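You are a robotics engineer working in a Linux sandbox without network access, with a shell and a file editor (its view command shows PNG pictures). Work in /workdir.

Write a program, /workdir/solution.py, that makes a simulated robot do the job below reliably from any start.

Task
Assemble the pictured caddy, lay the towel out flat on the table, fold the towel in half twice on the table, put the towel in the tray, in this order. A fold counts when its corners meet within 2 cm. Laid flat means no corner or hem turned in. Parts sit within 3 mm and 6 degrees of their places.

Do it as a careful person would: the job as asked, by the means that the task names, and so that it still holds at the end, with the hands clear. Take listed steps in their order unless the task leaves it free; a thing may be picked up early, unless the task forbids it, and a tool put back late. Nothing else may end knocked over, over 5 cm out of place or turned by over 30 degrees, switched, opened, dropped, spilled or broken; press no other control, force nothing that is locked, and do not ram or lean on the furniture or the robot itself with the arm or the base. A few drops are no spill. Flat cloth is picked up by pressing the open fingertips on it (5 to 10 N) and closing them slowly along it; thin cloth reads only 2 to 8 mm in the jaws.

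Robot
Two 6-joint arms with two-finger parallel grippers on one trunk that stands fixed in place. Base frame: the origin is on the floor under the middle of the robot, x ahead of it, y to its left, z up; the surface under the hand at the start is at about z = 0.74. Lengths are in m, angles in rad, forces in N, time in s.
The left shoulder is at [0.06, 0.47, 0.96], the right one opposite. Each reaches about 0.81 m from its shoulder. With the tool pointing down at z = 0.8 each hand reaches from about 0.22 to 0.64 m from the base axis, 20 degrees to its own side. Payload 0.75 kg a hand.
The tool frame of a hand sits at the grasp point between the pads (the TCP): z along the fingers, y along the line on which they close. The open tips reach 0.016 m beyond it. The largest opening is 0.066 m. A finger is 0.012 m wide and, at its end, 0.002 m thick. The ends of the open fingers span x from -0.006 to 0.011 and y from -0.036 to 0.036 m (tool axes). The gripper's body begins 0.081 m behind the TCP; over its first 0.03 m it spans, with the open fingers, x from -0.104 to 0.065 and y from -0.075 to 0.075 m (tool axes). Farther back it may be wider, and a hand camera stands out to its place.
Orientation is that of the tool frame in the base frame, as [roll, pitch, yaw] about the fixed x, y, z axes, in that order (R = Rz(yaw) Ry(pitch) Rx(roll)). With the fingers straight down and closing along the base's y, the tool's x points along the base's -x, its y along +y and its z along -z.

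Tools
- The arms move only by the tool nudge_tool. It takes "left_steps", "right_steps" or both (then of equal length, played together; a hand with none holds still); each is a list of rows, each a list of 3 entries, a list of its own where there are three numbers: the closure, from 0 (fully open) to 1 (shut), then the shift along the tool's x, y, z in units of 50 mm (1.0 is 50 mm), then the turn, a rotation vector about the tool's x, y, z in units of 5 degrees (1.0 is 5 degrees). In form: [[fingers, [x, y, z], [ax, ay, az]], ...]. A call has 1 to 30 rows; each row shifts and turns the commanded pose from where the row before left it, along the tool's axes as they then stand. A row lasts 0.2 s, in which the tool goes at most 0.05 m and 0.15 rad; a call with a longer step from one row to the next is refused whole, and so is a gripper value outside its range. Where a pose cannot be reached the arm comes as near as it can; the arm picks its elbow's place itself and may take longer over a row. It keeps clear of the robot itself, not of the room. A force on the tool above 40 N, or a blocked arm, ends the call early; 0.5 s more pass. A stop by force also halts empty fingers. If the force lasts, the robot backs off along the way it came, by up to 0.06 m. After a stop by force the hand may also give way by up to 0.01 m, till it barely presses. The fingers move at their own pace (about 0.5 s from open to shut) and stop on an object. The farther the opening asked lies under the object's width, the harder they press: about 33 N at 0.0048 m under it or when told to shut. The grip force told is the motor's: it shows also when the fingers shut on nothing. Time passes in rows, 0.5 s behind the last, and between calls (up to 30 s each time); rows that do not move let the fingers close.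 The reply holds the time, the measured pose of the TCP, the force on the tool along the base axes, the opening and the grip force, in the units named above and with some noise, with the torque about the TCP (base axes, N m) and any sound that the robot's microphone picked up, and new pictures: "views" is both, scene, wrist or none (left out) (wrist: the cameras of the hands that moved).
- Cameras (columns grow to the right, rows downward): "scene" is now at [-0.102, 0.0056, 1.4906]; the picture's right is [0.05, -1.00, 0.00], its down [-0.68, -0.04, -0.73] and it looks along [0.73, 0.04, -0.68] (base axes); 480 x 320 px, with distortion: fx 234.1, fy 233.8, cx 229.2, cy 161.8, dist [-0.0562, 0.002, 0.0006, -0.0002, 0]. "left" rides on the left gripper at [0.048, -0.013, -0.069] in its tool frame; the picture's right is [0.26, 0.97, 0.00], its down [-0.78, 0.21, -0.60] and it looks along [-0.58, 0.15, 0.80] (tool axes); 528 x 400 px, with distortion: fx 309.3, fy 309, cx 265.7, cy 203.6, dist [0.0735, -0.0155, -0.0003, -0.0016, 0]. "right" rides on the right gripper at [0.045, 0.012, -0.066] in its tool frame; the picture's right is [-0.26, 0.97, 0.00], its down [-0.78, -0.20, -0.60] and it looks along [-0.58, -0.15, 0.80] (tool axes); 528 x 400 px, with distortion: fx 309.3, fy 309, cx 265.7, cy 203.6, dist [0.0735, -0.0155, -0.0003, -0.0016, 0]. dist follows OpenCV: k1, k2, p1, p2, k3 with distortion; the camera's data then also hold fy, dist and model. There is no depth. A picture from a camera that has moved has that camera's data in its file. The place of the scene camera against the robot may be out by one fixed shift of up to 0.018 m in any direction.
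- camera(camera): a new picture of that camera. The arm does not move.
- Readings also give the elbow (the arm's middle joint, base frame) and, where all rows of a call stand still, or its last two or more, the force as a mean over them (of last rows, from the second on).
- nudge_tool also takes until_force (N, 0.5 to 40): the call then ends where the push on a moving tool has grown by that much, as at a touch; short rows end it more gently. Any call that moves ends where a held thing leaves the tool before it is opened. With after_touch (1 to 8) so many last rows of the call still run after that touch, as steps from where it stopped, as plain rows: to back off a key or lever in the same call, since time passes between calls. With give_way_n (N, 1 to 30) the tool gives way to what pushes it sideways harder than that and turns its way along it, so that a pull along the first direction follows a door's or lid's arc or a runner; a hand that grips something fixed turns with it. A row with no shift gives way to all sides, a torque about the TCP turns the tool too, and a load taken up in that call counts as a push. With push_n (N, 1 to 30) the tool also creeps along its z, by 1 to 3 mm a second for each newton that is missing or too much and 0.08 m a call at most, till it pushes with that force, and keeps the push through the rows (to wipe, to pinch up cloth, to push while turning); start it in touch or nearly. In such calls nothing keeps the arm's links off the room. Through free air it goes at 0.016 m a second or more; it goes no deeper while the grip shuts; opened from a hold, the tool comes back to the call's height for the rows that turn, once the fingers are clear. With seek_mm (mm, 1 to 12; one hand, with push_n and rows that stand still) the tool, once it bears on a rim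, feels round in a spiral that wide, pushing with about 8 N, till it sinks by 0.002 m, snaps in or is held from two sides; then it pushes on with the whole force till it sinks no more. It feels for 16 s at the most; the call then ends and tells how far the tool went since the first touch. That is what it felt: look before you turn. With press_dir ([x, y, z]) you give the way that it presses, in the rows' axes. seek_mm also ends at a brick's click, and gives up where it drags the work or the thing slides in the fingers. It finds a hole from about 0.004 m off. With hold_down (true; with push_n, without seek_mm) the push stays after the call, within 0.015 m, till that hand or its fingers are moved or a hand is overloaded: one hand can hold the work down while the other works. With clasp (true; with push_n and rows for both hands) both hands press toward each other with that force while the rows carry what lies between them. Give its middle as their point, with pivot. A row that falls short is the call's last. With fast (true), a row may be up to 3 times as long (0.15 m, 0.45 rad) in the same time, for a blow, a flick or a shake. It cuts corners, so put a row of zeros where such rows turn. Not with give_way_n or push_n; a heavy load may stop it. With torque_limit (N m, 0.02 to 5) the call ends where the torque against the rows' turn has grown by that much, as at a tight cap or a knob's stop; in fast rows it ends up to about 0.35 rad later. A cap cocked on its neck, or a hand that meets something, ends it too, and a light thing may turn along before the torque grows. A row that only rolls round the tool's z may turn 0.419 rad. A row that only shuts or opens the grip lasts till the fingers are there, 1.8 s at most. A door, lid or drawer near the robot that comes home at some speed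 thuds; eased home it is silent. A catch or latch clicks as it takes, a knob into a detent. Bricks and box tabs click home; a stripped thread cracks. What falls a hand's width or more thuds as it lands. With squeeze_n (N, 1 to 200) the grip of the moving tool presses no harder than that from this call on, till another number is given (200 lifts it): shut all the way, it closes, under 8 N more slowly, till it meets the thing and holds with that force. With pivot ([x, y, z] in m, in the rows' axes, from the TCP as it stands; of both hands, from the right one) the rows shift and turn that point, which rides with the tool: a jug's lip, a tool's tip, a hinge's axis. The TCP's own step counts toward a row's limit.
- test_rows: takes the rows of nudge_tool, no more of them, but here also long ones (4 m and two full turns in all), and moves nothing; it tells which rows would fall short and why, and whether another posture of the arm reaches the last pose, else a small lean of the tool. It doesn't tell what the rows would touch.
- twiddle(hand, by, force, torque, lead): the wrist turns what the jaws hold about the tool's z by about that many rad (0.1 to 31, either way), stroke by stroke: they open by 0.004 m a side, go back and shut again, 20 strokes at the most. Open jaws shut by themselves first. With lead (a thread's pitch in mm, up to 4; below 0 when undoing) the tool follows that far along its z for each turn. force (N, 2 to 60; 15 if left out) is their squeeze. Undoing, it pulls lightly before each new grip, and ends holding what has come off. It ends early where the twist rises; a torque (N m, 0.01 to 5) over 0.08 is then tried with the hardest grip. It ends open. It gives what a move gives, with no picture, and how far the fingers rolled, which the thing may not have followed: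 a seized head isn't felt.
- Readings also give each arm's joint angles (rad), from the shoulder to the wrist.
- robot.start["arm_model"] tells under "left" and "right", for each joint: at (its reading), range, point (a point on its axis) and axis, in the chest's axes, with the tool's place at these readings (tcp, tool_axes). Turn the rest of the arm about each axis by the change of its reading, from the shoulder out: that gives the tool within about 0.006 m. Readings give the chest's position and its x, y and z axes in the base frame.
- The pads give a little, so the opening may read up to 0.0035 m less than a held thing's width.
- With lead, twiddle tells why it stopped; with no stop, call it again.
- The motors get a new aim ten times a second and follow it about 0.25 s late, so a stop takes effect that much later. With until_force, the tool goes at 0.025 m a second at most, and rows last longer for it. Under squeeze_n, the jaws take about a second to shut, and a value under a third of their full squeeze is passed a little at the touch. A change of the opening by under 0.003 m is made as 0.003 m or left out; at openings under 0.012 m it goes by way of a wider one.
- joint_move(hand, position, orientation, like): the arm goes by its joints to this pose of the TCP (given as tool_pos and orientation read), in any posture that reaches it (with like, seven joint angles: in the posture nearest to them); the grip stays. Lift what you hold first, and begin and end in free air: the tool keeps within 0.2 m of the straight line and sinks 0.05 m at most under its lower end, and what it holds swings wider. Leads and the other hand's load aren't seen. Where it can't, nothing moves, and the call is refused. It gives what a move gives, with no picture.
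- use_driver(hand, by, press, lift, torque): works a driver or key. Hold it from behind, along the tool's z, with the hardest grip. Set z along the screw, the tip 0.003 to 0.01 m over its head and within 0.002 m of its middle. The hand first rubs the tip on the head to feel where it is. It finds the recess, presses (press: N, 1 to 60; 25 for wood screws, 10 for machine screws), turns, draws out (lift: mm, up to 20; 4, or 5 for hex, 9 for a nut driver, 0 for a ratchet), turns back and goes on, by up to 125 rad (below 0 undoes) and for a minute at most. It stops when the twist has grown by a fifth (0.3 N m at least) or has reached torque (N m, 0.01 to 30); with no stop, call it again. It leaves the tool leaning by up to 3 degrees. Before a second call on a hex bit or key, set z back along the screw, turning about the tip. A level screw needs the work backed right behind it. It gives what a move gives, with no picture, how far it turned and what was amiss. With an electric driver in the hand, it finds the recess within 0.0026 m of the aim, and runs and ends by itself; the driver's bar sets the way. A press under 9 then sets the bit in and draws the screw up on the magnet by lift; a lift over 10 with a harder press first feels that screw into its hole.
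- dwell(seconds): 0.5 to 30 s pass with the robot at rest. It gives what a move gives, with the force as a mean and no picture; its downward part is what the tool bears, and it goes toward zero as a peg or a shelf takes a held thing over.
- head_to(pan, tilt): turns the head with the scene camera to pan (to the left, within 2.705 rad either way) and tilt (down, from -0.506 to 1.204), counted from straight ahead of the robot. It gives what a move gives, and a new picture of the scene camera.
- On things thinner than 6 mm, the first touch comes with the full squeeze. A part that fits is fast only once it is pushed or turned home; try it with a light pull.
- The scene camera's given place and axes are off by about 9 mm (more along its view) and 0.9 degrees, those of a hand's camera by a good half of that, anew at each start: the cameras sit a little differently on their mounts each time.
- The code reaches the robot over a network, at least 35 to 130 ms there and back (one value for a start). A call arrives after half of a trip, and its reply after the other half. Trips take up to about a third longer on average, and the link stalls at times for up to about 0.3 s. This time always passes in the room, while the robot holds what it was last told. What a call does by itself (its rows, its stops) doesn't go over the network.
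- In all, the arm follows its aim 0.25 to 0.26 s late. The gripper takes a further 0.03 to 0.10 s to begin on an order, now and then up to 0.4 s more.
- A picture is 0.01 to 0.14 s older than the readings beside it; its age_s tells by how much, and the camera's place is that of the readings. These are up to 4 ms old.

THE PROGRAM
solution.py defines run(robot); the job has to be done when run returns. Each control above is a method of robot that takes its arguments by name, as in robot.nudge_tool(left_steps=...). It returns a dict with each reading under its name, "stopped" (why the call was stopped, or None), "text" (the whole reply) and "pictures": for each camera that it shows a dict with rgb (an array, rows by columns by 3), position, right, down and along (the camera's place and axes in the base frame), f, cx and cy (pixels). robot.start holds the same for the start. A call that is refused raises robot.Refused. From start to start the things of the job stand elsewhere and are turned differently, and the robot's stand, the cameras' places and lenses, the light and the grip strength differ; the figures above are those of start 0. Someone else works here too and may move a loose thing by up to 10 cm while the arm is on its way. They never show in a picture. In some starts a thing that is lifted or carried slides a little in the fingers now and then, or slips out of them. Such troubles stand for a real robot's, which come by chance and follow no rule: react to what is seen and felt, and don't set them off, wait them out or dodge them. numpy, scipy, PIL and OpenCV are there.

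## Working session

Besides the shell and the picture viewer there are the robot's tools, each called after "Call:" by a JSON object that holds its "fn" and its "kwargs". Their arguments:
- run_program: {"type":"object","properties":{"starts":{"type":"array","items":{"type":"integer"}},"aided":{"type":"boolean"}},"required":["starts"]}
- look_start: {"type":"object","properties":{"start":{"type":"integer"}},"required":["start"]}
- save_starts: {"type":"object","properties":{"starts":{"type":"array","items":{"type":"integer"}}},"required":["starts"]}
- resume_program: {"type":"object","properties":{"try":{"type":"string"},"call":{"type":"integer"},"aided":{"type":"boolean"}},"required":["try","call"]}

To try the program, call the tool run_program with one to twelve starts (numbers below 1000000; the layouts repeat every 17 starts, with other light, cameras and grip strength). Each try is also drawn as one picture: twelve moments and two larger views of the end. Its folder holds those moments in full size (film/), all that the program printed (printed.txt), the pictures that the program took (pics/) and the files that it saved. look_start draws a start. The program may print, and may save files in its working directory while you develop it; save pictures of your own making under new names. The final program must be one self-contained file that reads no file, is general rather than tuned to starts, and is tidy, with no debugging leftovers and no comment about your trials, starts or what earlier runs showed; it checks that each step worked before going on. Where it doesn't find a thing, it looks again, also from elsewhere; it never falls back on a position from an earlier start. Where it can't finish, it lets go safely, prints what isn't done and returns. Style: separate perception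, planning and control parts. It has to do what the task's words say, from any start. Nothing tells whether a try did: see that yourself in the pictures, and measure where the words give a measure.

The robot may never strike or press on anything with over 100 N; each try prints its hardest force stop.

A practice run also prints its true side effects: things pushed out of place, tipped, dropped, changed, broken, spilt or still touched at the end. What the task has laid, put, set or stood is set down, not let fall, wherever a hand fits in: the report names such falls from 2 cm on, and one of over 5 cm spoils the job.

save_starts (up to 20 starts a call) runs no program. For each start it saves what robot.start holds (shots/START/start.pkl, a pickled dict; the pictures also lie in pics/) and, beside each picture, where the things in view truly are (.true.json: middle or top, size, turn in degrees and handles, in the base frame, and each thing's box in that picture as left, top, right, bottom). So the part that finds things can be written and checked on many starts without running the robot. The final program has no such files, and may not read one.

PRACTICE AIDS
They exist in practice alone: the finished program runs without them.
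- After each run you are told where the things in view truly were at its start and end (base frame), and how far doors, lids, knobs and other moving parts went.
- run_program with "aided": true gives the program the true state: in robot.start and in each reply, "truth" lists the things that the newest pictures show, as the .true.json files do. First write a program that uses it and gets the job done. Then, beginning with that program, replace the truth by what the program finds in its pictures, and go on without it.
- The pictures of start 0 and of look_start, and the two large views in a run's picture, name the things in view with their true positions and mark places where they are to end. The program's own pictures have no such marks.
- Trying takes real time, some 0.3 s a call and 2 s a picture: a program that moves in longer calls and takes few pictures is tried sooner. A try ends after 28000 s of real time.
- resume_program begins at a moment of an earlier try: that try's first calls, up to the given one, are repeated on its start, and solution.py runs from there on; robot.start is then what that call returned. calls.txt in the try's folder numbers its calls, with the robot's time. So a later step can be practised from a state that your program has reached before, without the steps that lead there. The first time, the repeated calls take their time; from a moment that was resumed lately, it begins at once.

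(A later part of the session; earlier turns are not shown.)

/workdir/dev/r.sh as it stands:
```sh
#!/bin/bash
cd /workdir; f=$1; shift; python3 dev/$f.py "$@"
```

```bash
cd /workdir; for s in 10 3 26 8 6; do echo == $s; sed -n '/^FLAT/,/^RETRY.*\(does not\|diagonal\)/p' runs/054_start$s/notes.txt | grep -E "pinch #|left_out|far #|wipe|tips|DONE|RETRY|stop|slide" | sed -e 's/, /,/g; s/  */ /g; s/pinch # //; s/ open.*//; s/ guess.*//; s/<-.*//' | cut -c1-130 | awk '/left_out/{printf " lo=%s",$4;next}{printf "\n%s",$0}' | head -40; done
```

```text
== 10

 109 l [30,-6] at [359,451] ax -3 lean 5 w 0.0018 c 3 [2,19,21] []
 110 r [30,-6] at [343,64] ax 177 lean 10 w 0.0024 c 0 [-6,-10,13] []
 far # 113 [[495,482],[488,23]]
 before wipe # 115 t 276 [[469,31,17],[507,19,10],[491,482,2],[484,466,28]]
 tips [[479,444,8],[473,46,7]]
DONE fold_sheet # 121 t 288 {'10': [32,36],'32': [9,9]} 0.49
DONE turn_strip # 146 t 379 {'10': [30,30],'32': [10,10]} 0.44
 154 l [32,-6] at [335,182] ax 179 lean 6 w 0.0021 c 1 [3,-133,-1] []
 155 r [32,-6] at [336,56] ax 179 lean 32 w 0.0021 c 1 [0,-3,4] [[-1,-19,18]] lo=False lo=False
 far # 160 [[595,188],[561,22]]
 before wipe # 162 t 410 [[534,31,25],[542,48,15],[583,30,2],[576,25,1]]
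 tips [[569,176,17],[543,51,11]]
DONE fold_strip # 168 t 423 {'10': [31,32],'20': [14,15],'21': [32,34],'30': [5,8],'31': [31,33],'32': [9,9]} 0.26
DONE turn_packet # 182 t 467 {'10': [30,30],'20': [14,15],'21': [32,33],'30': [5,6],'31': [30,31],'32': [9,9]} 0.25
 189 l [40,-6] at [354,258] ax 4 lean 9 w 0.0035 c 1 [12,-195,-8] []
 190 r [40,-6] at [366,64] ax 4 lean 12 w 0.0018 c 1 [0,14,6] [[0,-12,16],[-5,-15,-1],[-1,-11,13]] lo=False
 before wipe # 192 t 484 [[380,47,18],[380,72,8],[375,43,1],[379,47,15]]
 tips [[380,58,2]]
 202 r [40,-6] at [357,69] ax 9 lean 14 w 0.0018 c 1 [-1,10,8] [[0,-13,17],[-6,-20,-2],[1,-15,13]]
 before wipe # 203 t 501 [[373,51,20],[372,74,11],[367,44,1],[374,49,16]]
 tips [[373,64,3]]
 213 r [40,-6] at [352,70] ax 8 lean 19 w 0.0021 c 1 [0,7,4] [[-4,-12,21],[-9,-26,-5],[-10,-23,-1]]
 before wipe # 214 t 518 [[362,56,28],[366,75,11],[357,42,2],[356,45,6]]
 tips [[366,67,7]]
RETRY # 217 a side of the towel could not be pinched up 
RETRY # 225 the towel does not lie in the tray == 3

 stop # 74 stopped in row 3 (left hand): the force on the tool passed its limit a
 80 l [30,-6] at [308,531] ax -3 lean 15 w 0.0021 c 2 [-12,22,-5] []
 81 r [30,-6] at [282,115] ax 177 lean 15 w 0.0018 c 1 [1,-16,-5] []
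 far # 84 [[437,567],[458,97]]
 before wipe # 86 t 210 [[466,99,1],[442,113,3],[416,560,18],[435,566,1]]
 tips [[422,542,7],[442,123,12]]
DONE fold_sheet # 92 t 223 {'10': [25,28],'32': [7,17]} 0.51
DONE turn_strip # 107 t 291 {'10': [25,27],'32': [3,3]} 0.44
 116 l [32,-6] at [310,247] ax 180 lean 6 w 0.0024 c 1 [-6,-146,10] []
 117 r [32,-6] at [310,113] ax 180 lean 31 w 0.0021 c 0 [-9,-11,-8] [[-1,-6,16]] lo=False lo=True
 before wipe # 120 t 311 [[313,97,1],[322,102,25],[764,133,2],[764,136,1]]
 tips [[323,108,9]]
 132 r [32,-6] at [310,128] ax 178 lean 32 w 0.0021 c 0 [-1,-12,12] [[-6,-13,33]] lo=False
 far # 136 [[475,243],[470,82]]
 before wipe # 138 t 344 [[450,94,26],[452,86,45],[481,77,5],[480,79,1]]
 tips [[453,231,13],[449,106,14]]
DONE fold_strip # 144 t 357 {'10': [19,20],'20': [13,14],'21': [9,9],'30': [12,15],'31': [8,8],'32': [1,1]} 0.26
DONE turn_packet # 158 t 401 {'10': [26,26],'20': [19,20],'21': [8,8],'30': [20,21],'31': [6,6],'32': [2,2]} 0.26
 stop # 163 stopped in row 5 (left hand): the force on the tool passed its limit a
 170 l [40,-6] at [308,335] ax 5 lean 12 w 0.0032 c 0 [18,-194,10] []
 171 r [40,-6] at [326,136] ax 5 lean 24 w 0.0014 c 1 [-3,-14,-7] [[-1,6,17],[-9,-13,-8],[-10,-14,-10]]
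 before wipe # 172 t 423 [[329,138,28],[326,118,4],[320,119,3],[319,118,1]]
 tips [[311,331,18],[329,132,11]]
 stop # 179 stopped in row 5 (left hand): the force on the tool passed its limit a
 186 l [40,-6] at [303,338] ax 7 lean 12 w 0.0024 c 0 [19,-211,14] []
 187 r [40,-6] at [326,139] ax 7 lean 24 w 0.0028 c 1 [-5,-17,-5] [[-2,-10,21],[-9,-15,-8],[-7,-17,-9]]
 before wipe # 188 t 444 [[327,128,31],[324,121,5],[320,123,2],[322,121,1]]
 tips [[307,339,17],[329,137,10]]
 stop # 195 stopped in row 6 (left hand): the force on the tool passed its limit a
 202 l [40,-6] at [301,337] ax 4 lean 17 w 0.0024 c 0 [21,-198,4] []
 203 r [40,-6] at [314,141] ax 4 lean 24 w 0.0028 c 0 [1,-1,8] [[7,-26,2],[3,-16,3],[-13,-18,-11]]
 before wipe # 204 t 466 [[325,138,20],[331,113,14],[327,123,15],[311,121,1]]
 tips [[304,336,16],[323,139,12]]
RETRY # 207 a side of the towel could not be pinched up 
RETRY # 215 the towel does not lie in the tray == 26

 stop # 205 stopped in row 3 (left hand): the force on the tool passed its limit a
 211 l [30,-6] at [308,495] ax -4 lean 12 w 0.0016 c 0 [0,28,13] []
 212 r [30,-6] at [280,83] ax 176 lean 7 w 0.0019 c 3 [-5,-18,17] []
 far # 215 [[444,528],[457,61]]
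 before wipe # 217 t 547 [[438,526,13],[445,527,1],[456,55,1],[446,64,19]]
 tips [[428,500,7],[443,88,11]]
DONE fold_sheet # 223 t 560 {'10': [4,6],'32': [8,10]} 0.51
DONE turn_strip # 248 t 649 {'10': [3,5],'32': [6,9]} 0.5
 258 l [32,-6] at [301,227] ax -179 lean 6 w 0.0022 c 2 [-5,-147,6] []
 259 r [32,-6] at [303,101] ax -179 lean 32 w 0.0027 c 2 [-5,-21,12] [[-6,-28,8]] lo=False lo=False
 far # 264 [[534,223],[517,56]]
 before wipe # 266 t 682 [[520,63,3],[519,59,1],[494,61,29],[498,55,24]]
 tips [[509,205,13],[498,83,18]]
DONE fold_strip # 272 t 697 {'10': [4,4],'20': [4,11],'21': [8,14],'30': [7,9],'31': [4,8],'32': [11,12]} 0.26== 8

 stop # 102 stopped in row 9 (right hand): the force on the tool passed its limit 
RETRY # 102 a move ended early: stopped in row 9 (right hand): the force on the tool passed its limit at 40 N (the readings are fr
DONE fold_sheet # 111 t 273 {} 0.98
 119 l [30,-6] at [313,480] ax -3 lean 5 w 0.001 c 3 [0,17,19] []
 120 r [30,-6] at [289,67] ax 177 lean 5 w 0.002 c 0 [-4,-14,21] []
 far # 123 [[462,497],[439,30]]
 before wipe # 125 t 307 [[420,33,22],[451,18,1],[474,491,1],[447,486,30]]
 tips [[446,469,10],[424,52,7]]
DONE fold_sheet # 131 t 324 {'10': [34,50],'32': [32,48]} 0.49
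DONE turn_strip # 146 t 385 {'10': [47,52],'32': [31,46]} 0.47
 156 l [32,-6] at [305,206] ax -177 lean 8 w 0.0027 c 0 [-13,-94,26] []
 157 r [32,-6] at [311,83] ax -177 lean 32 w 0.0014 c 1 [0,-12,8] [[-11,35,30]] lo=False
 before wipe # 159 t 405 [[307,112,42],[318,65,20],[771,87,1],[752,111,36]]
 tips [[319,77,12]]
 172 r [32,-6] at [312,80] ax -177 lean 32 w 0.0017 c 1 [-2,-14,16] [[27,35,32]]
 before wipe # 173 t 426 [[348,111,42],[319,62,26],[771,88,1],[752,112,36]]
 tips [[320,76,10]]
 186 r [32,-6] at [310,77] ax -178 lean 32 w 0.0014 c 1 [-1,-6,12] [[-15,36,28]]
 before wipe # 187 t 446 [[304,111,39],[318,69,23],[765,84,1],[746,108,36]]
 tips [[320,74,11]]
RETRY # 190 a side of the towel could not be pinched up 
DONE fold_strip # 196 t 464 {'10': [49,52],'32': [31,46]} 0.46
 206 l [32,-6] at [311,203] ax 178 lean 6 w 0.0024 c 0 [18,-99,32] []
 207 r [32,-6] at [309,80] ax 178 lean 32 w 0.0017 c 1 [-3,-8,19] [[22,30,35]] lo=False
 before wipe # 209 t 484 [[340,107,47],[315,69,32],[765,84,1],[746,108,36]]
 tips [[318,77,12]]
 222 r [32,-6] at [307,75] ax 158 lean 32 w 0.0017 c 1 [-8,-10,13] [[-19,46,21]]
 before wipe # 223 t 505 [[296,114,34],[307,58,26],[748,76,1],[731,101,36]]
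 tips [[315,68,13]]
 236 r [32,-6] at [308,82] ax 177 lean 32 w 0.0017 c 1 [-3,-14,20] [[-25,37,19]]
 before wipe # 237 t 522 [[291,116,31],[313,65,32],[748,76,1],[731,101,36]]
 tips [[317,79,12]]
RETRY # 240 a side of the towel could not be pinched up 
DONE fold_strip # 247 t 540 {'10': [53,54],'32': [30,46]} 0.45
RETRY # 255 joint_move was refused: it found no way there; nothing moved 
DONE fold_strip # 263 t 578 {'10': [66,67],'32': [31,47]} 0.44
RETRY # 263 the towel does not lie as it should == 6

 105 l [30,-6] at [289,402] ax 1 lean 7 w 0.0018 c 2 [-6,30,21] []
 106 r [30,-6] at [283,25] ax -179 lean 5 w 0.0021 c 1 [-1,-32,17] []
 stop # 108 stopped in row 10 (right hand): the held thing left the tool; the comm
RETRY # 108 a move ended early: stopped in row 10 (right hand): the held thing left the tool; the commanded pose is now the measur
DONE fold_sheet # 119 t 278 {'10': [65,65],'30': [71,71],'31': [57,57]} 0.32
RETRY # 119 the towel does not lie as it should 
```

```bash
cd /workdir; dev/r.sh t80 054 'closeup' 8 1.45
```

```text
(no output)
```

View /workdir/view/a.png

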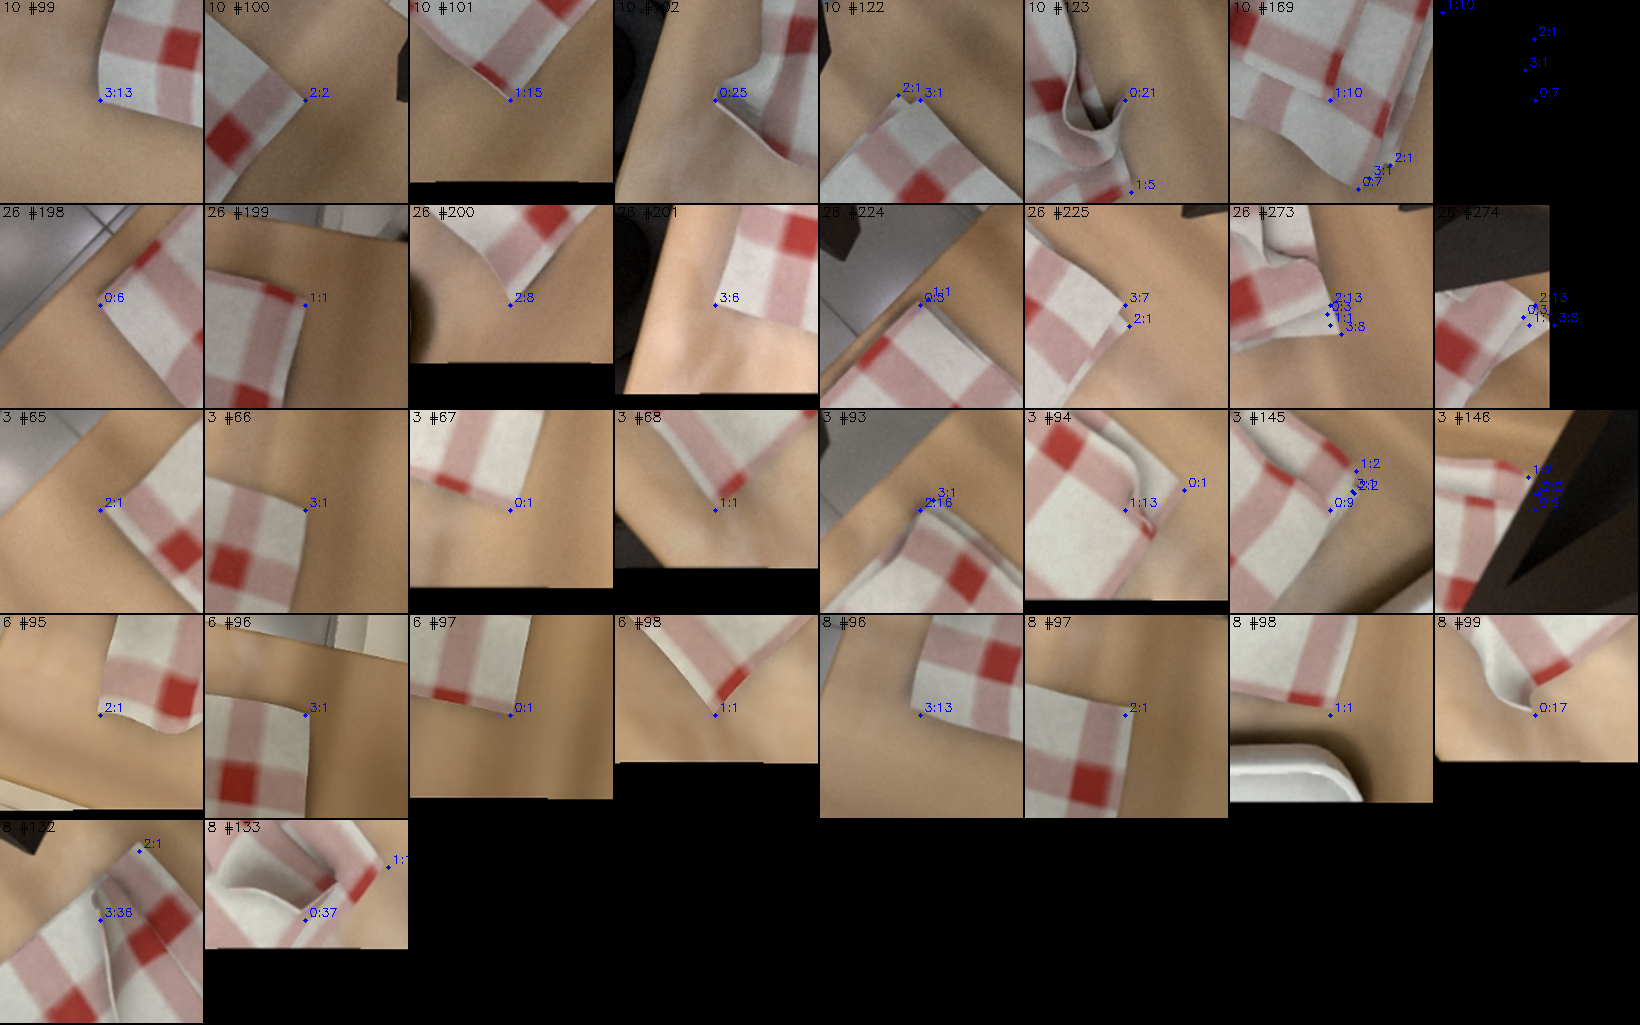

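```bash
cd /workdir; ls runs/054_start26/film | head -20; cat src/10_geometry* | sed -n 1,200p
```

```text
00_0s.png
01_39s.png
02_94s.png
03_141s.png
04_201s.png
05_285s.png
06_373s.png
07_407s.png
08_467s.png
09_536s.png
10_669s.png
11_710s.png
# ======================================================================================
# Geometry: poses and the kinematics of the arms
# ======================================================================================

def unit(vector):
    vector = np.asarray(vector, float)
    return vector / np.maximum(np.linalg.norm(vector, axis=-1, keepdims=True), 1e-12)


def length(vector):
    return float(np.linalg.norm(vector))


def wrap(angle, period=2 * np.pi):
    return (angle + period / 2) % period - period / 2


def heading(angle):
    return np.array([np.cos(angle), np.sin(angle), 0.0])


def bearing(vector):
    return float(np.arctan2(vector[1], vector[0]))


def point(xy, z):
    return np.array([xy[0], xy[1], z], float)


def rot_y(angle):
    c, s = np.cos(angle), np.sin(angle)
    return np.array([[c, 0, s], [0, 1, 0], [-s, 0, c]])


def rot_z(angle):
    c, s = np.cos(angle), np.sin(angle)
    return np.array([[c, -s, 0], [s, c, 0], [0, 0, 1]])


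def turn(vector):
    return cv2.Rodrigues(np.array(vector, float))[0]


def turn_vector(rotation):
    return cv2.Rodrigues(np.ascontiguousarray(rotation))[0].ravel()


def pose(rotation=np.eye(3), position=(0, 0, 0)):
    matrix = np.eye(4)
    matrix[:3, :3], matrix[:3, 3] = rotation, position
    return matrix


def small_pose(values):
    """The pose for a rotation vector followed by a shift."""
    return pose(turn(values[:3]), values[3:])


def inverse(frame):
    return pose(frame[:3, :3].T, -frame[:3, :3].T @ frame[:3, 3])


def apply(frame, points):
    return np.asarray(points, float) @ frame[:3, :3].T + frame[:3, 3]


def shifted(frame, shift):
    return pose(frame[:3, :3], frame[:3, 3] + shift)


def separation(a, b):
    """Distance and angle between two poses."""
    return length(a[:3, 3] - b[:3, 3]), length(turn_vector(a[:3, :3].T @ b[:3, :3]))


def blend(a, b, share):
    rotation = a[:3, :3] @ turn(share * turn_vector(a[:3, :3].T @ b[:3, :3]))
    return pose(rotation, a[:3, 3] + share * (b[:3, 3] - a[:3, 3]))


def pointing_down(yaw, lean=0.0, toward=0.0):
    """Tool rotation with the fingers down, closing across the heading `yaw`; the fingers are
    then tipped by `lean` to point toward the heading `toward`."""
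    return turn(lean * heading(toward - np.pi / 2)) @ rot_z(yaw) @ np.diag([-1.0, 1.0, -1.0])


UPPER_ARM = np.array([0.06, 0.0, 0.3])
FOREARM = 0.3
WRIST_TO_TCP = 0.1997
JOINT_LOW = np.array([-3.0, -1.78, 0.06, -2.95, -1.78, -2.98])
JOINT_HIGH = np.array([3.0, 1.19, 3.07, 2.95, 2.16, 2.98])
FULL_STRETCH = 0.602  # longest distance from shoulder to wrist that is used


def links(joints):
    """Rotations of the upper arm, forearm and tool; places of the elbow, wrist and TCP."""
    upper = rot_z(joints[0]) @ rot_y(joints[1])
    fore = upper @ rot_y(joints[2])
    tool = fore @ rot_z(joints[3]) @ rot_y(joints[4]) @ rot_z(joints[5])
    elbow = upper @ UPPER_ARM
    wrist = elbow + FOREARM * fore[:, 2]
    return (upper, fore, tool), (elbow, wrist, wrist + WRIST_TO_TCP * tool[:, 2])


def forward(joints):
    """The tool's pose, seen from the shoulder."""
    rotations, places = links(joints)
    return pose(rotations[2], places[2])


def backward(tool, near=None, stretch=FULL_STRETCH):
    """Joint angles for a tool pose seen from the shoulder, or None if it is too far."""
    wrist = tool[:3, 3] - WRIST_TO_TCP * tool[:3, 2]
    span, upper = length(wrist), length(UPPER_ARM)
    if not 0.12 < span < stretch:
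        return None
    waist, slope = bearing(wrist), np.arccos(wrist[2] / span)
    shoulder = (slope - np.arccos((upper**2 + span**2 - FOREARM**2) / (2 * upper * span))
                - np.arctan2(UPPER_ARM[0], UPPER_ARM[2]))
    fore = slope + np.arccos((FOREARM**2 + span**2 - upper**2) / (2 * FOREARM * span))
    m = (rot_z(waist) @ rot_y(fore)).T @ tool[:3, :3]
    joints = np.array([waist, shoulder, fore - shoulder, np.arctan2(m[1, 2], m[0, 2]),
                       np.arccos(np.clip(m[2, 2], -1, 1)), np.arctan2(m[2, 1], -m[2, 0])])
    if near is None:
        return joints
    flipped = joints * [1, 1, 1, 1, -1, 1] + [0, 0, 0, np.pi, 0, np.pi]
    return near + min((wrap(q - near) for q in (joints, flipped)), key=length)


def joint_axes(joints):
    """Each joint's axis and a point on it, seen from the shoulder."""
    (upper, fore, tool), (elbow, wrist, _) = links(joints)
    axes = [UP, upper[:, 1], upper[:, 1], fore[:, 2], (fore @ rot_z(joints[3]))[:, 1], tool[:, 2]]
    return np.array(axes), np.array([np.zeros(3), np.zeros(3), elbow, wrist, wrist, wrist])


class Unknown:
    """Some numbers that are estimated from pictures, expected within `spread` of zero."""

    def __init__(self, *spread):
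        self.spread = np.array(spread, float)
        self.value = np.zeros(len(spread))


class ArmModel:
    """Where an arm's tool and camera truly are for given readings of its joints."""

    def __init__(self, side):
        self.shoulder = pose(position=(0.06, 0.47 if side == "left" else -0.47, 0.96))
        self.offsets = Unknown(0.01, 0.04, 0.04, 0.08, 0.05, 0.05)
        self.stand = Unknown(0.02, 0.02, 0.02, 0.006, 0.006, 0.012)
        self.mount = Unknown(0.01, 0.01, 0.008, 0.006, 0.006, 0.012)
        self.unknowns = [self.offsets, self.stand, self.mount]
        self.floor = lambda places: TABLE + 0.04  # the heights above which the gripper's body has to stay

    def base(self):
        return self.shoulder @ small_pose(self.stand.value)

    def tool(self, joints):
        return self.base() @ forward(joints + self.offsets.value)

    def solve(self, tool, near=None):
        """Joint readings that bring the tool to this pose, or None if there are none."""
        offsets = self.offsets.value
        joints = backward(inverse(self.base()) @ tool, None if near is None else near + offsets)
        if joints is None:
            return None
        joints = joints - offsets
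        usable = ((joints > JOINT_LOW) & (joints < JOINT_HIGH)).all()
        return joints if usable and length(links(joints)[1][1]) < FULL_STRETCH else None
```

View /workdir/runs/054_start26/film.png

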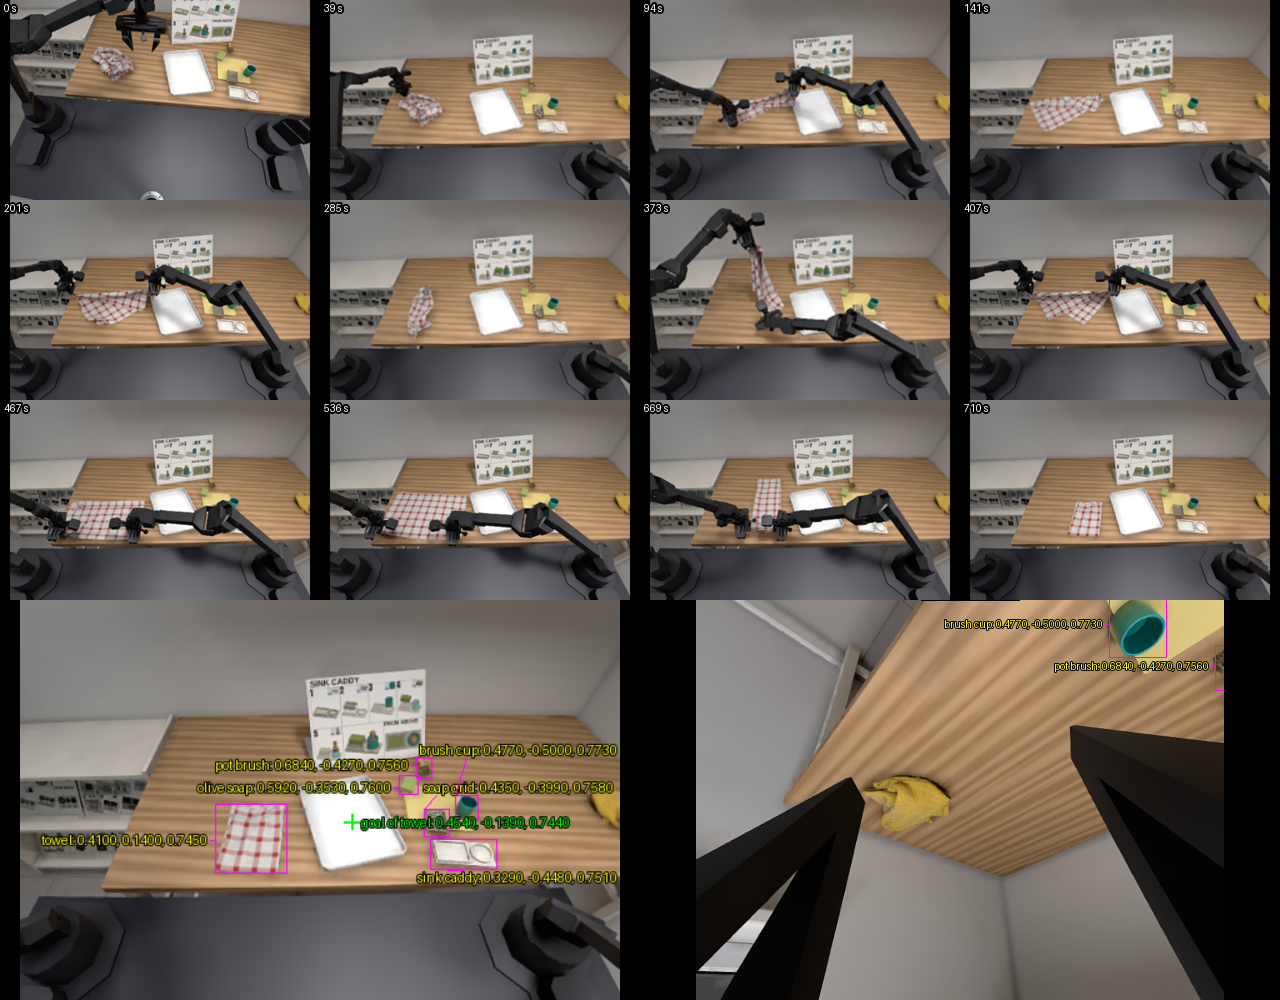

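```bash
cd /workdir; wc -l src/*; cat src/54_towel.py 2>/dev/null || ls src
```

```text
    30 src/00_head.py
   170 src/10_geometry.py
   419 src/20_fit.py
   146 src/22_things.py
   144 src/23_parts.py
   259 src/24_cloth.py
   171 src/30_planning.py
    31 src/32_lane.py
   148 src/34_grasps.py
   253 src/40_control.py
   128 src/42_cloth.py
    91 src/50_task.py
   267 src/52_caddy.py
   547 src/54_towel.py
    27 src/60_run.py
  2831 total
# ======================================================================================
# The task: the towel
# ======================================================================================

ATTEMPTS = 5   # the most times that the towel is laid flat
ROUNDS = 30    # and the most moves that are spent on it each time
CREEP = 1.09   # how much farther than the cloth the fingers go that slide it
HANG = 0.31    # how far the towel hangs down from a long hem
BITES = (WIDE_BITE, WIDE_BITE, SMALL_BITE, PLEAT)  # for one layer, in the order in which they are tried

# The yaws of the left and the right hand on a hem, by the way that their cameras face. A hand is
# slimmer on its camera's side: it can lean farther that way, and come nearer to the other hand.
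OUTWARD, RIGHTWARD, LEFTWARD = (-np.pi / 2, np.pi / 2), (np.pi / 2, np.pi / 2), (-np.pi / 2, -np.pi / 2)


def apart(span, facing):
    """How far each hand leans away from the other if their fingers are this near to each other."""
    lean = float(np.clip(10 * (0.195 - span), 0, 0.55))
    return lean * (facing == LEFTWARD), lean * (facing == RIGHTWARD)


class TowelHands:
    """The ways in which the two hands look at the towel, take it, carry it and let it go."""

    def __init__(self, place):
        self.place, self.rig = place, place.rig
        self.arms = self.left, self.right = place.rig.left, place.rig.right
        self.lane = Lane(place.near_edge, place.left_edge, place.tray)
        self.facing = OUTWARD

    @property
    def span(self):
        return length(self.left.tips - self.right.tips)

    def outline(self):
        return Outline([self.rig.look()], self.lane.chart, self.place)

    def survey(self):
        """Takes the arms out of the way and looks at the towel and the tray."""
        self.place.rest(*self.arms)
        view = self.rig.look()
        self.place.follow_tray(view)
        self.lane = Lane(self.place.near_edge, self.place.left_edge, self.place.tray)
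        return Outline([view], self.lane.chart, self.place)

    def close_up(self, view, place):
        return Outline([view], Chart(place - 0.12, place + 0.12, 0.001), self.place)

    def look_closely(self, poses):
        """Outlines that some hands see from just behind their poses."""
        motions = [arm.plan().swing(backed_off(arm.model, tool, 0.12), 0.25, opening=OPENING) for arm, tool in poses.items()]
        return [self.close_up(view, fingertips(tool)) for view, tool in zip(self.rig.play(*motions, look=True), poses.values())]

    def look_down(self, arm, places):
        """Close views of some places on the table."""
        views = []
        for place in places:
            joints = viewing(arm.model, arm.camera.pose(), point(place, TABLE), arm.joints)
            views += self.rig.play(arm.plan().swing(joints, 0.25, opening=OPENING), look=True)
        return views

    def edge_pinch(self, arm, outline, lines, bite, **limits):
        """The pose for a bite at the cloth's edge on one of some lines (cost, place on the cloth, heading into it)."""
        options = []
        for cost, inner, axis in lines:
            for more, way in swerves(axis, 0.6):
                fingers = outline.border(inner, way) + np.outer([bite.outer, bite.outer + bite.opening], heading(way)[:2])
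                if self.place.bare(fingers, 0.018).all():
                    options.append((cost + more, fingers.mean(0), way))
        return pinch_pose(arm.model, options, TABLE + 0.0007, bite.tilt, bite.sweep, **limits)

    def tip_pinch(self, arm, tip, outline, bite=WIDE_BITE):
        """The pose for a bite at a flank of a tip, rather at the one that leads to what the other hand
        holds. A corner itself would keep the crease."""
        other, lines = self.arms[1 - self.arms.index(arm)], []
        for flank in tip.flanks:
            inward = bearing(flank) + np.pi / 2 * np.sign(wrap(tip.inward - bearing(flank)))
            cost = -other.holds * flank @ unit(other.tips[:2] - tip.place)
            lines.append((cost, tip.place + 0.04 * flank + 0.017 * heading(inward)[:2], inward))
        return self.edge_pinch(arm, outline, lines, bite)

    def take_tip(self, arm, tip, outline):
        """Pinches up a tip of the towel."""
        for bite in BITES:
            outline, = self.look_closely({arm: self.tip_pinch(arm, tip, outline)})
            tip = outline.tip_toward(tip.inward + np.pi, tip.place, 0.05)
            pinch(self.rig, {arm: self.tip_pinch(arm, tip, outline, bite)}, bite)
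            if arm.holds:
                return
        raise Failure("a tip of the towel could not be pinched up")

    def side_pinch(self, arm, outline, corners, bite):
        """The pose for a bite at this arm's end of the side between a left and a right corner."""
        index, yaw = self.arms.index(arm), bearing(corners[0] - corners[1]) - np.pi / 2
        inner = corners[index] + 0.017 * heading(yaw)[:2] + bite.insets[index] * unit(corners[1 - index] - corners[index])
        lean = apart(length(corners[0] - corners[1]) - sum(bite.insets) + 0.008, self.facing)[index]
        return self.edge_pinch(arm, outline, [(0, inner, yaw)], bite, like=yaw + self.facing[index], least_lean=lean or -0.75)

    def slide_corner(self, arm, corner):
        """Slides the near corner that an arm cannot take toward a place where it can."""
        ahead, across = self.lane.local(corner)
        widest, inward = (self.lane.width - 0.035, -0.035) if arm is self.left else (max(across - 0.03, 0.0), 0.035)
        shift = np.clip([np.clip(ahead, 0.045, 0.07) - ahead, np.clip(across, 0.0, widest) - across], -0.07, 0.07)
        path = [self.lane.at(*([ahead + 0.035, across + inward] + share * shift), 0.003) for share in np.linspace(0, 1, 5)]
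        drag(self.rig, {self.left: path}, {self.left: pointing_down(-0.6)})

    def near_side(self, outline, bite):
        """The near corners of the towel, once both can be taken, and the outline that shows them."""
        for _ in range(4):
            corners = Hem(outline, self.lane.yaw).corners
            awkward = [(arm, corner) for arm, corner in zip(self.arms, corners)
                       if self.lane.local(corner)[0] < 0.014 or not feasible(self.side_pinch, arm, outline, corners, bite)]
            if not awkward:
                return corners, outline
            self.slide_corner(*awkward[0])
            outline = self.survey()
        raise Failure("the towel's near side did not come within reach")

    def take_side(self, outline, bites, facing=OUTWARD):
        """Pinches up the near side of the towel at both its corners, trying the bites in turn.
        Returns where the corners lay, and how much cloth each hand has taken."""
        self.facing, taken = facing, np.zeros(2)
        corners, outline = self.near_side(outline, bites[0])
        outlines, yaw = dict.fromkeys(self.arms, outline), bearing(corners[0] - corners[1]) - np.pi / 2
        for bite in bites:
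            arms = [arm for arm in self.arms if not arm.holds]
            outlines.update(zip(arms, self.look_closely({arm: self.side_pinch(arm, outlines[arm], corners, bite) for arm in arms})))
            for index in map(self.arms.index, arms):
                corners[index] = outlines[self.arms[index]].corner(corners[index], yaw + np.pi, yaw + np.pi * (0.5 - index))
                taken[index] = bite.flap
            pinch(self.rig, {arm: self.side_pinch(arm, outlines[arm], corners, bite) for arm in arms}, bite)
            missed = [arm for arm in arms if arm.width < bite.thinnest or bite.sweep and left_out(arm.look(), self.place)]
            if not missed:
                return corners, taken
            smooth_out(self.rig, missed, -heading(yaw)) if any(arm.holds for arm in missed) else release(self.rig, missed)
        raise Failure("a side of the towel could not be pinched up")

    def along(self, stations, middle, span):
        """Places for both hands at stations (ahead, height) of the lane."""
        return [[self.lane.at(ahead, middle + side * span / 2, height) for side in (1, -1)] for ahead, height in stations]

    def landing(self, pair):
        """The rotations with which the hands set a side down on a pair of places, with level fingertips."""
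        yaws, rotations = bearing(pair[0] - pair[1]) - np.pi / 2 + np.array(self.facing), {}
        for arm, place, yaw, lean in zip(self.arms, pair, yaws, apart(self.span, self.facing)):
            ways = [(cost, place, way) for cost, way in swerves(yaw + np.pi / 2, 0.7)]
            rotations[arm] = pinch_pose(arm.model, ways, place[2], like=yaw, least_lean=lean or -0.75)[:3, :3]
        return rotations

    def carry_both(self, pairs, speed=0.15, given=None, **options):
        """Carries a side of the towel through pairs of places for the left and the right hand. The
        hands' rotations at some of them may be given, by their index."""
        routes, rotations = dict(zip(self.arms, zip(*pairs))), {}
        for arm, facing, lean in zip(self.arms, self.facing, apart(self.span, self.facing)):
            yaws = [bearing(a - b) - np.pi / 2 + facing for a, b in pairs]
            rotations[arm] = [pointing_down(yaw, lean, yaw) for yaw in yaws]
            for index, both in (given or {}).items():
                rotations[arm][index] = both[arm]
        return carry(self.rig, routes, speed, rotations, **options)

    def set_down(self, pairs, speed, outward):
        """Carries a side of the towel down to the last pair of places and leaves it there."""
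        self.carry_both(pairs, speed, {-1: self.landing(pairs[-1])})
        smooth_out(self.rig, self.arms, outward)

    def leaning(self, pair):
        """The rotations with which the hands reach a pair of places."""
        yaw = bearing(pair[0] - pair[1]) - np.pi / 2
        return {arm: arm.model.tool(arm.plan().reach(place, pointing_down(yaw + facing)))[:3, :3]
                for arm, place, facing in zip(self.arms, pair, self.facing)}

    def farthest(self, across, height):
        """How far ahead in the lane the right hand gets."""
        rotation = pointing_down(self.lane.yaw + np.pi / 2)
        for ahead in np.arange(0.34, 0.1, -0.005):
            joints = reaching(self.right.model, self.lane.at(ahead, across, height), rotation)
            if joints is not None and stretch(joints) < 0.593:
                return ahead
        return 0.1

    def lay_down(self, arm):
        """Trails what hangs from one hand onto the lane, so that its tail lies near the robot."""
        stations = ((0.07, 0.2, 0.47), (0.36, 0.26, 0.03)) if arm is self.left else ((0.06, 0.03, 0.55), (0.08, 0.09, 0.05))
        carry(self.rig, {arm: [point(arm.tips, TABLE + stations[0][2])] + [self.lane.at(*station) for station in stations]})
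        release(self.rig, [arm], OPENING)

    def withdraw(self, arms):
        """Opens some hands where they are and takes them away."""
        for arm in arms:
            with contextlib.suppress(Failure):
                release(self.rig, [arm], OPENING)
        with contextlib.suppress(Failure):
            self.place.rest(*arms)

    def let_go(self):
        """Lowers whatever the hands hold onto the free table and takes them away."""
        aloft = [arm for arm in self.arms if arm.holds and arm.tips[2] > TABLE + 0.05]
        self.withdraw([arm for arm in self.arms if arm not in aloft and (arm.opening < OPENING or arm.tips[2] < TABLE + 0.1)])
        with contextlib.suppress(Failure):
            if len(aloft) == 2:
                self.carry_both(self.along([(0.08, 0.36), (0.2, 0.04)], min(self.span / 2 + 0.02, 0.22), min(self.span, 0.4)))
            elif aloft:
                self.lay_down(aloft[0])
        self.withdraw([arm for arm in aloft if arm.opening < OPENING])


class Spreading(TowelHands):
    """Takes the towel from a heap to lying flat, with a long hem near the robot."""

    def fetch(self, outline):
        """Pinches the towel up wherever a hand gets at it, and lays it down in the lane."""
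        places = outline.chart.xy[shrunk(outline.mask, 9)][::20]
        places = places[self.place.bare(places, 0.04) | self.place.in_tray(places, 0.04)]
        for arm in self.arms:
            for place in sorted(places, key=lambda place: length(place - arm.model.shoulder[:2, 3]))[:12]:
                ways = [(0, place, way) for way in (0, np.pi / 2)]
                if feasible(pinch_pose, arm.model, ways, level := TABLE + 0.001 + 0.004 * self.place.in_tray(place)):
                    tool = pinch_pose(arm.model, ways, level)
                    self.rig.play(arm.plan().goto(shifted(tool, 0.04 * UP)))
                    pinch(self.rig, {arm: tool}, PLEAT)
                    return self.lay_down(arm)
        raise Failure("the towel is out of reach")

    def free_corner(self, outline):
        """The tip that looks most like a corner of the towel, and the outline that shows it. If
        the towel is spread out, its near corners are the ones to trust."""
        middle, views = point(outline.contour.mean(0), TABLE), [self.rig.look()]
        with contextlib.suppress(Failure):
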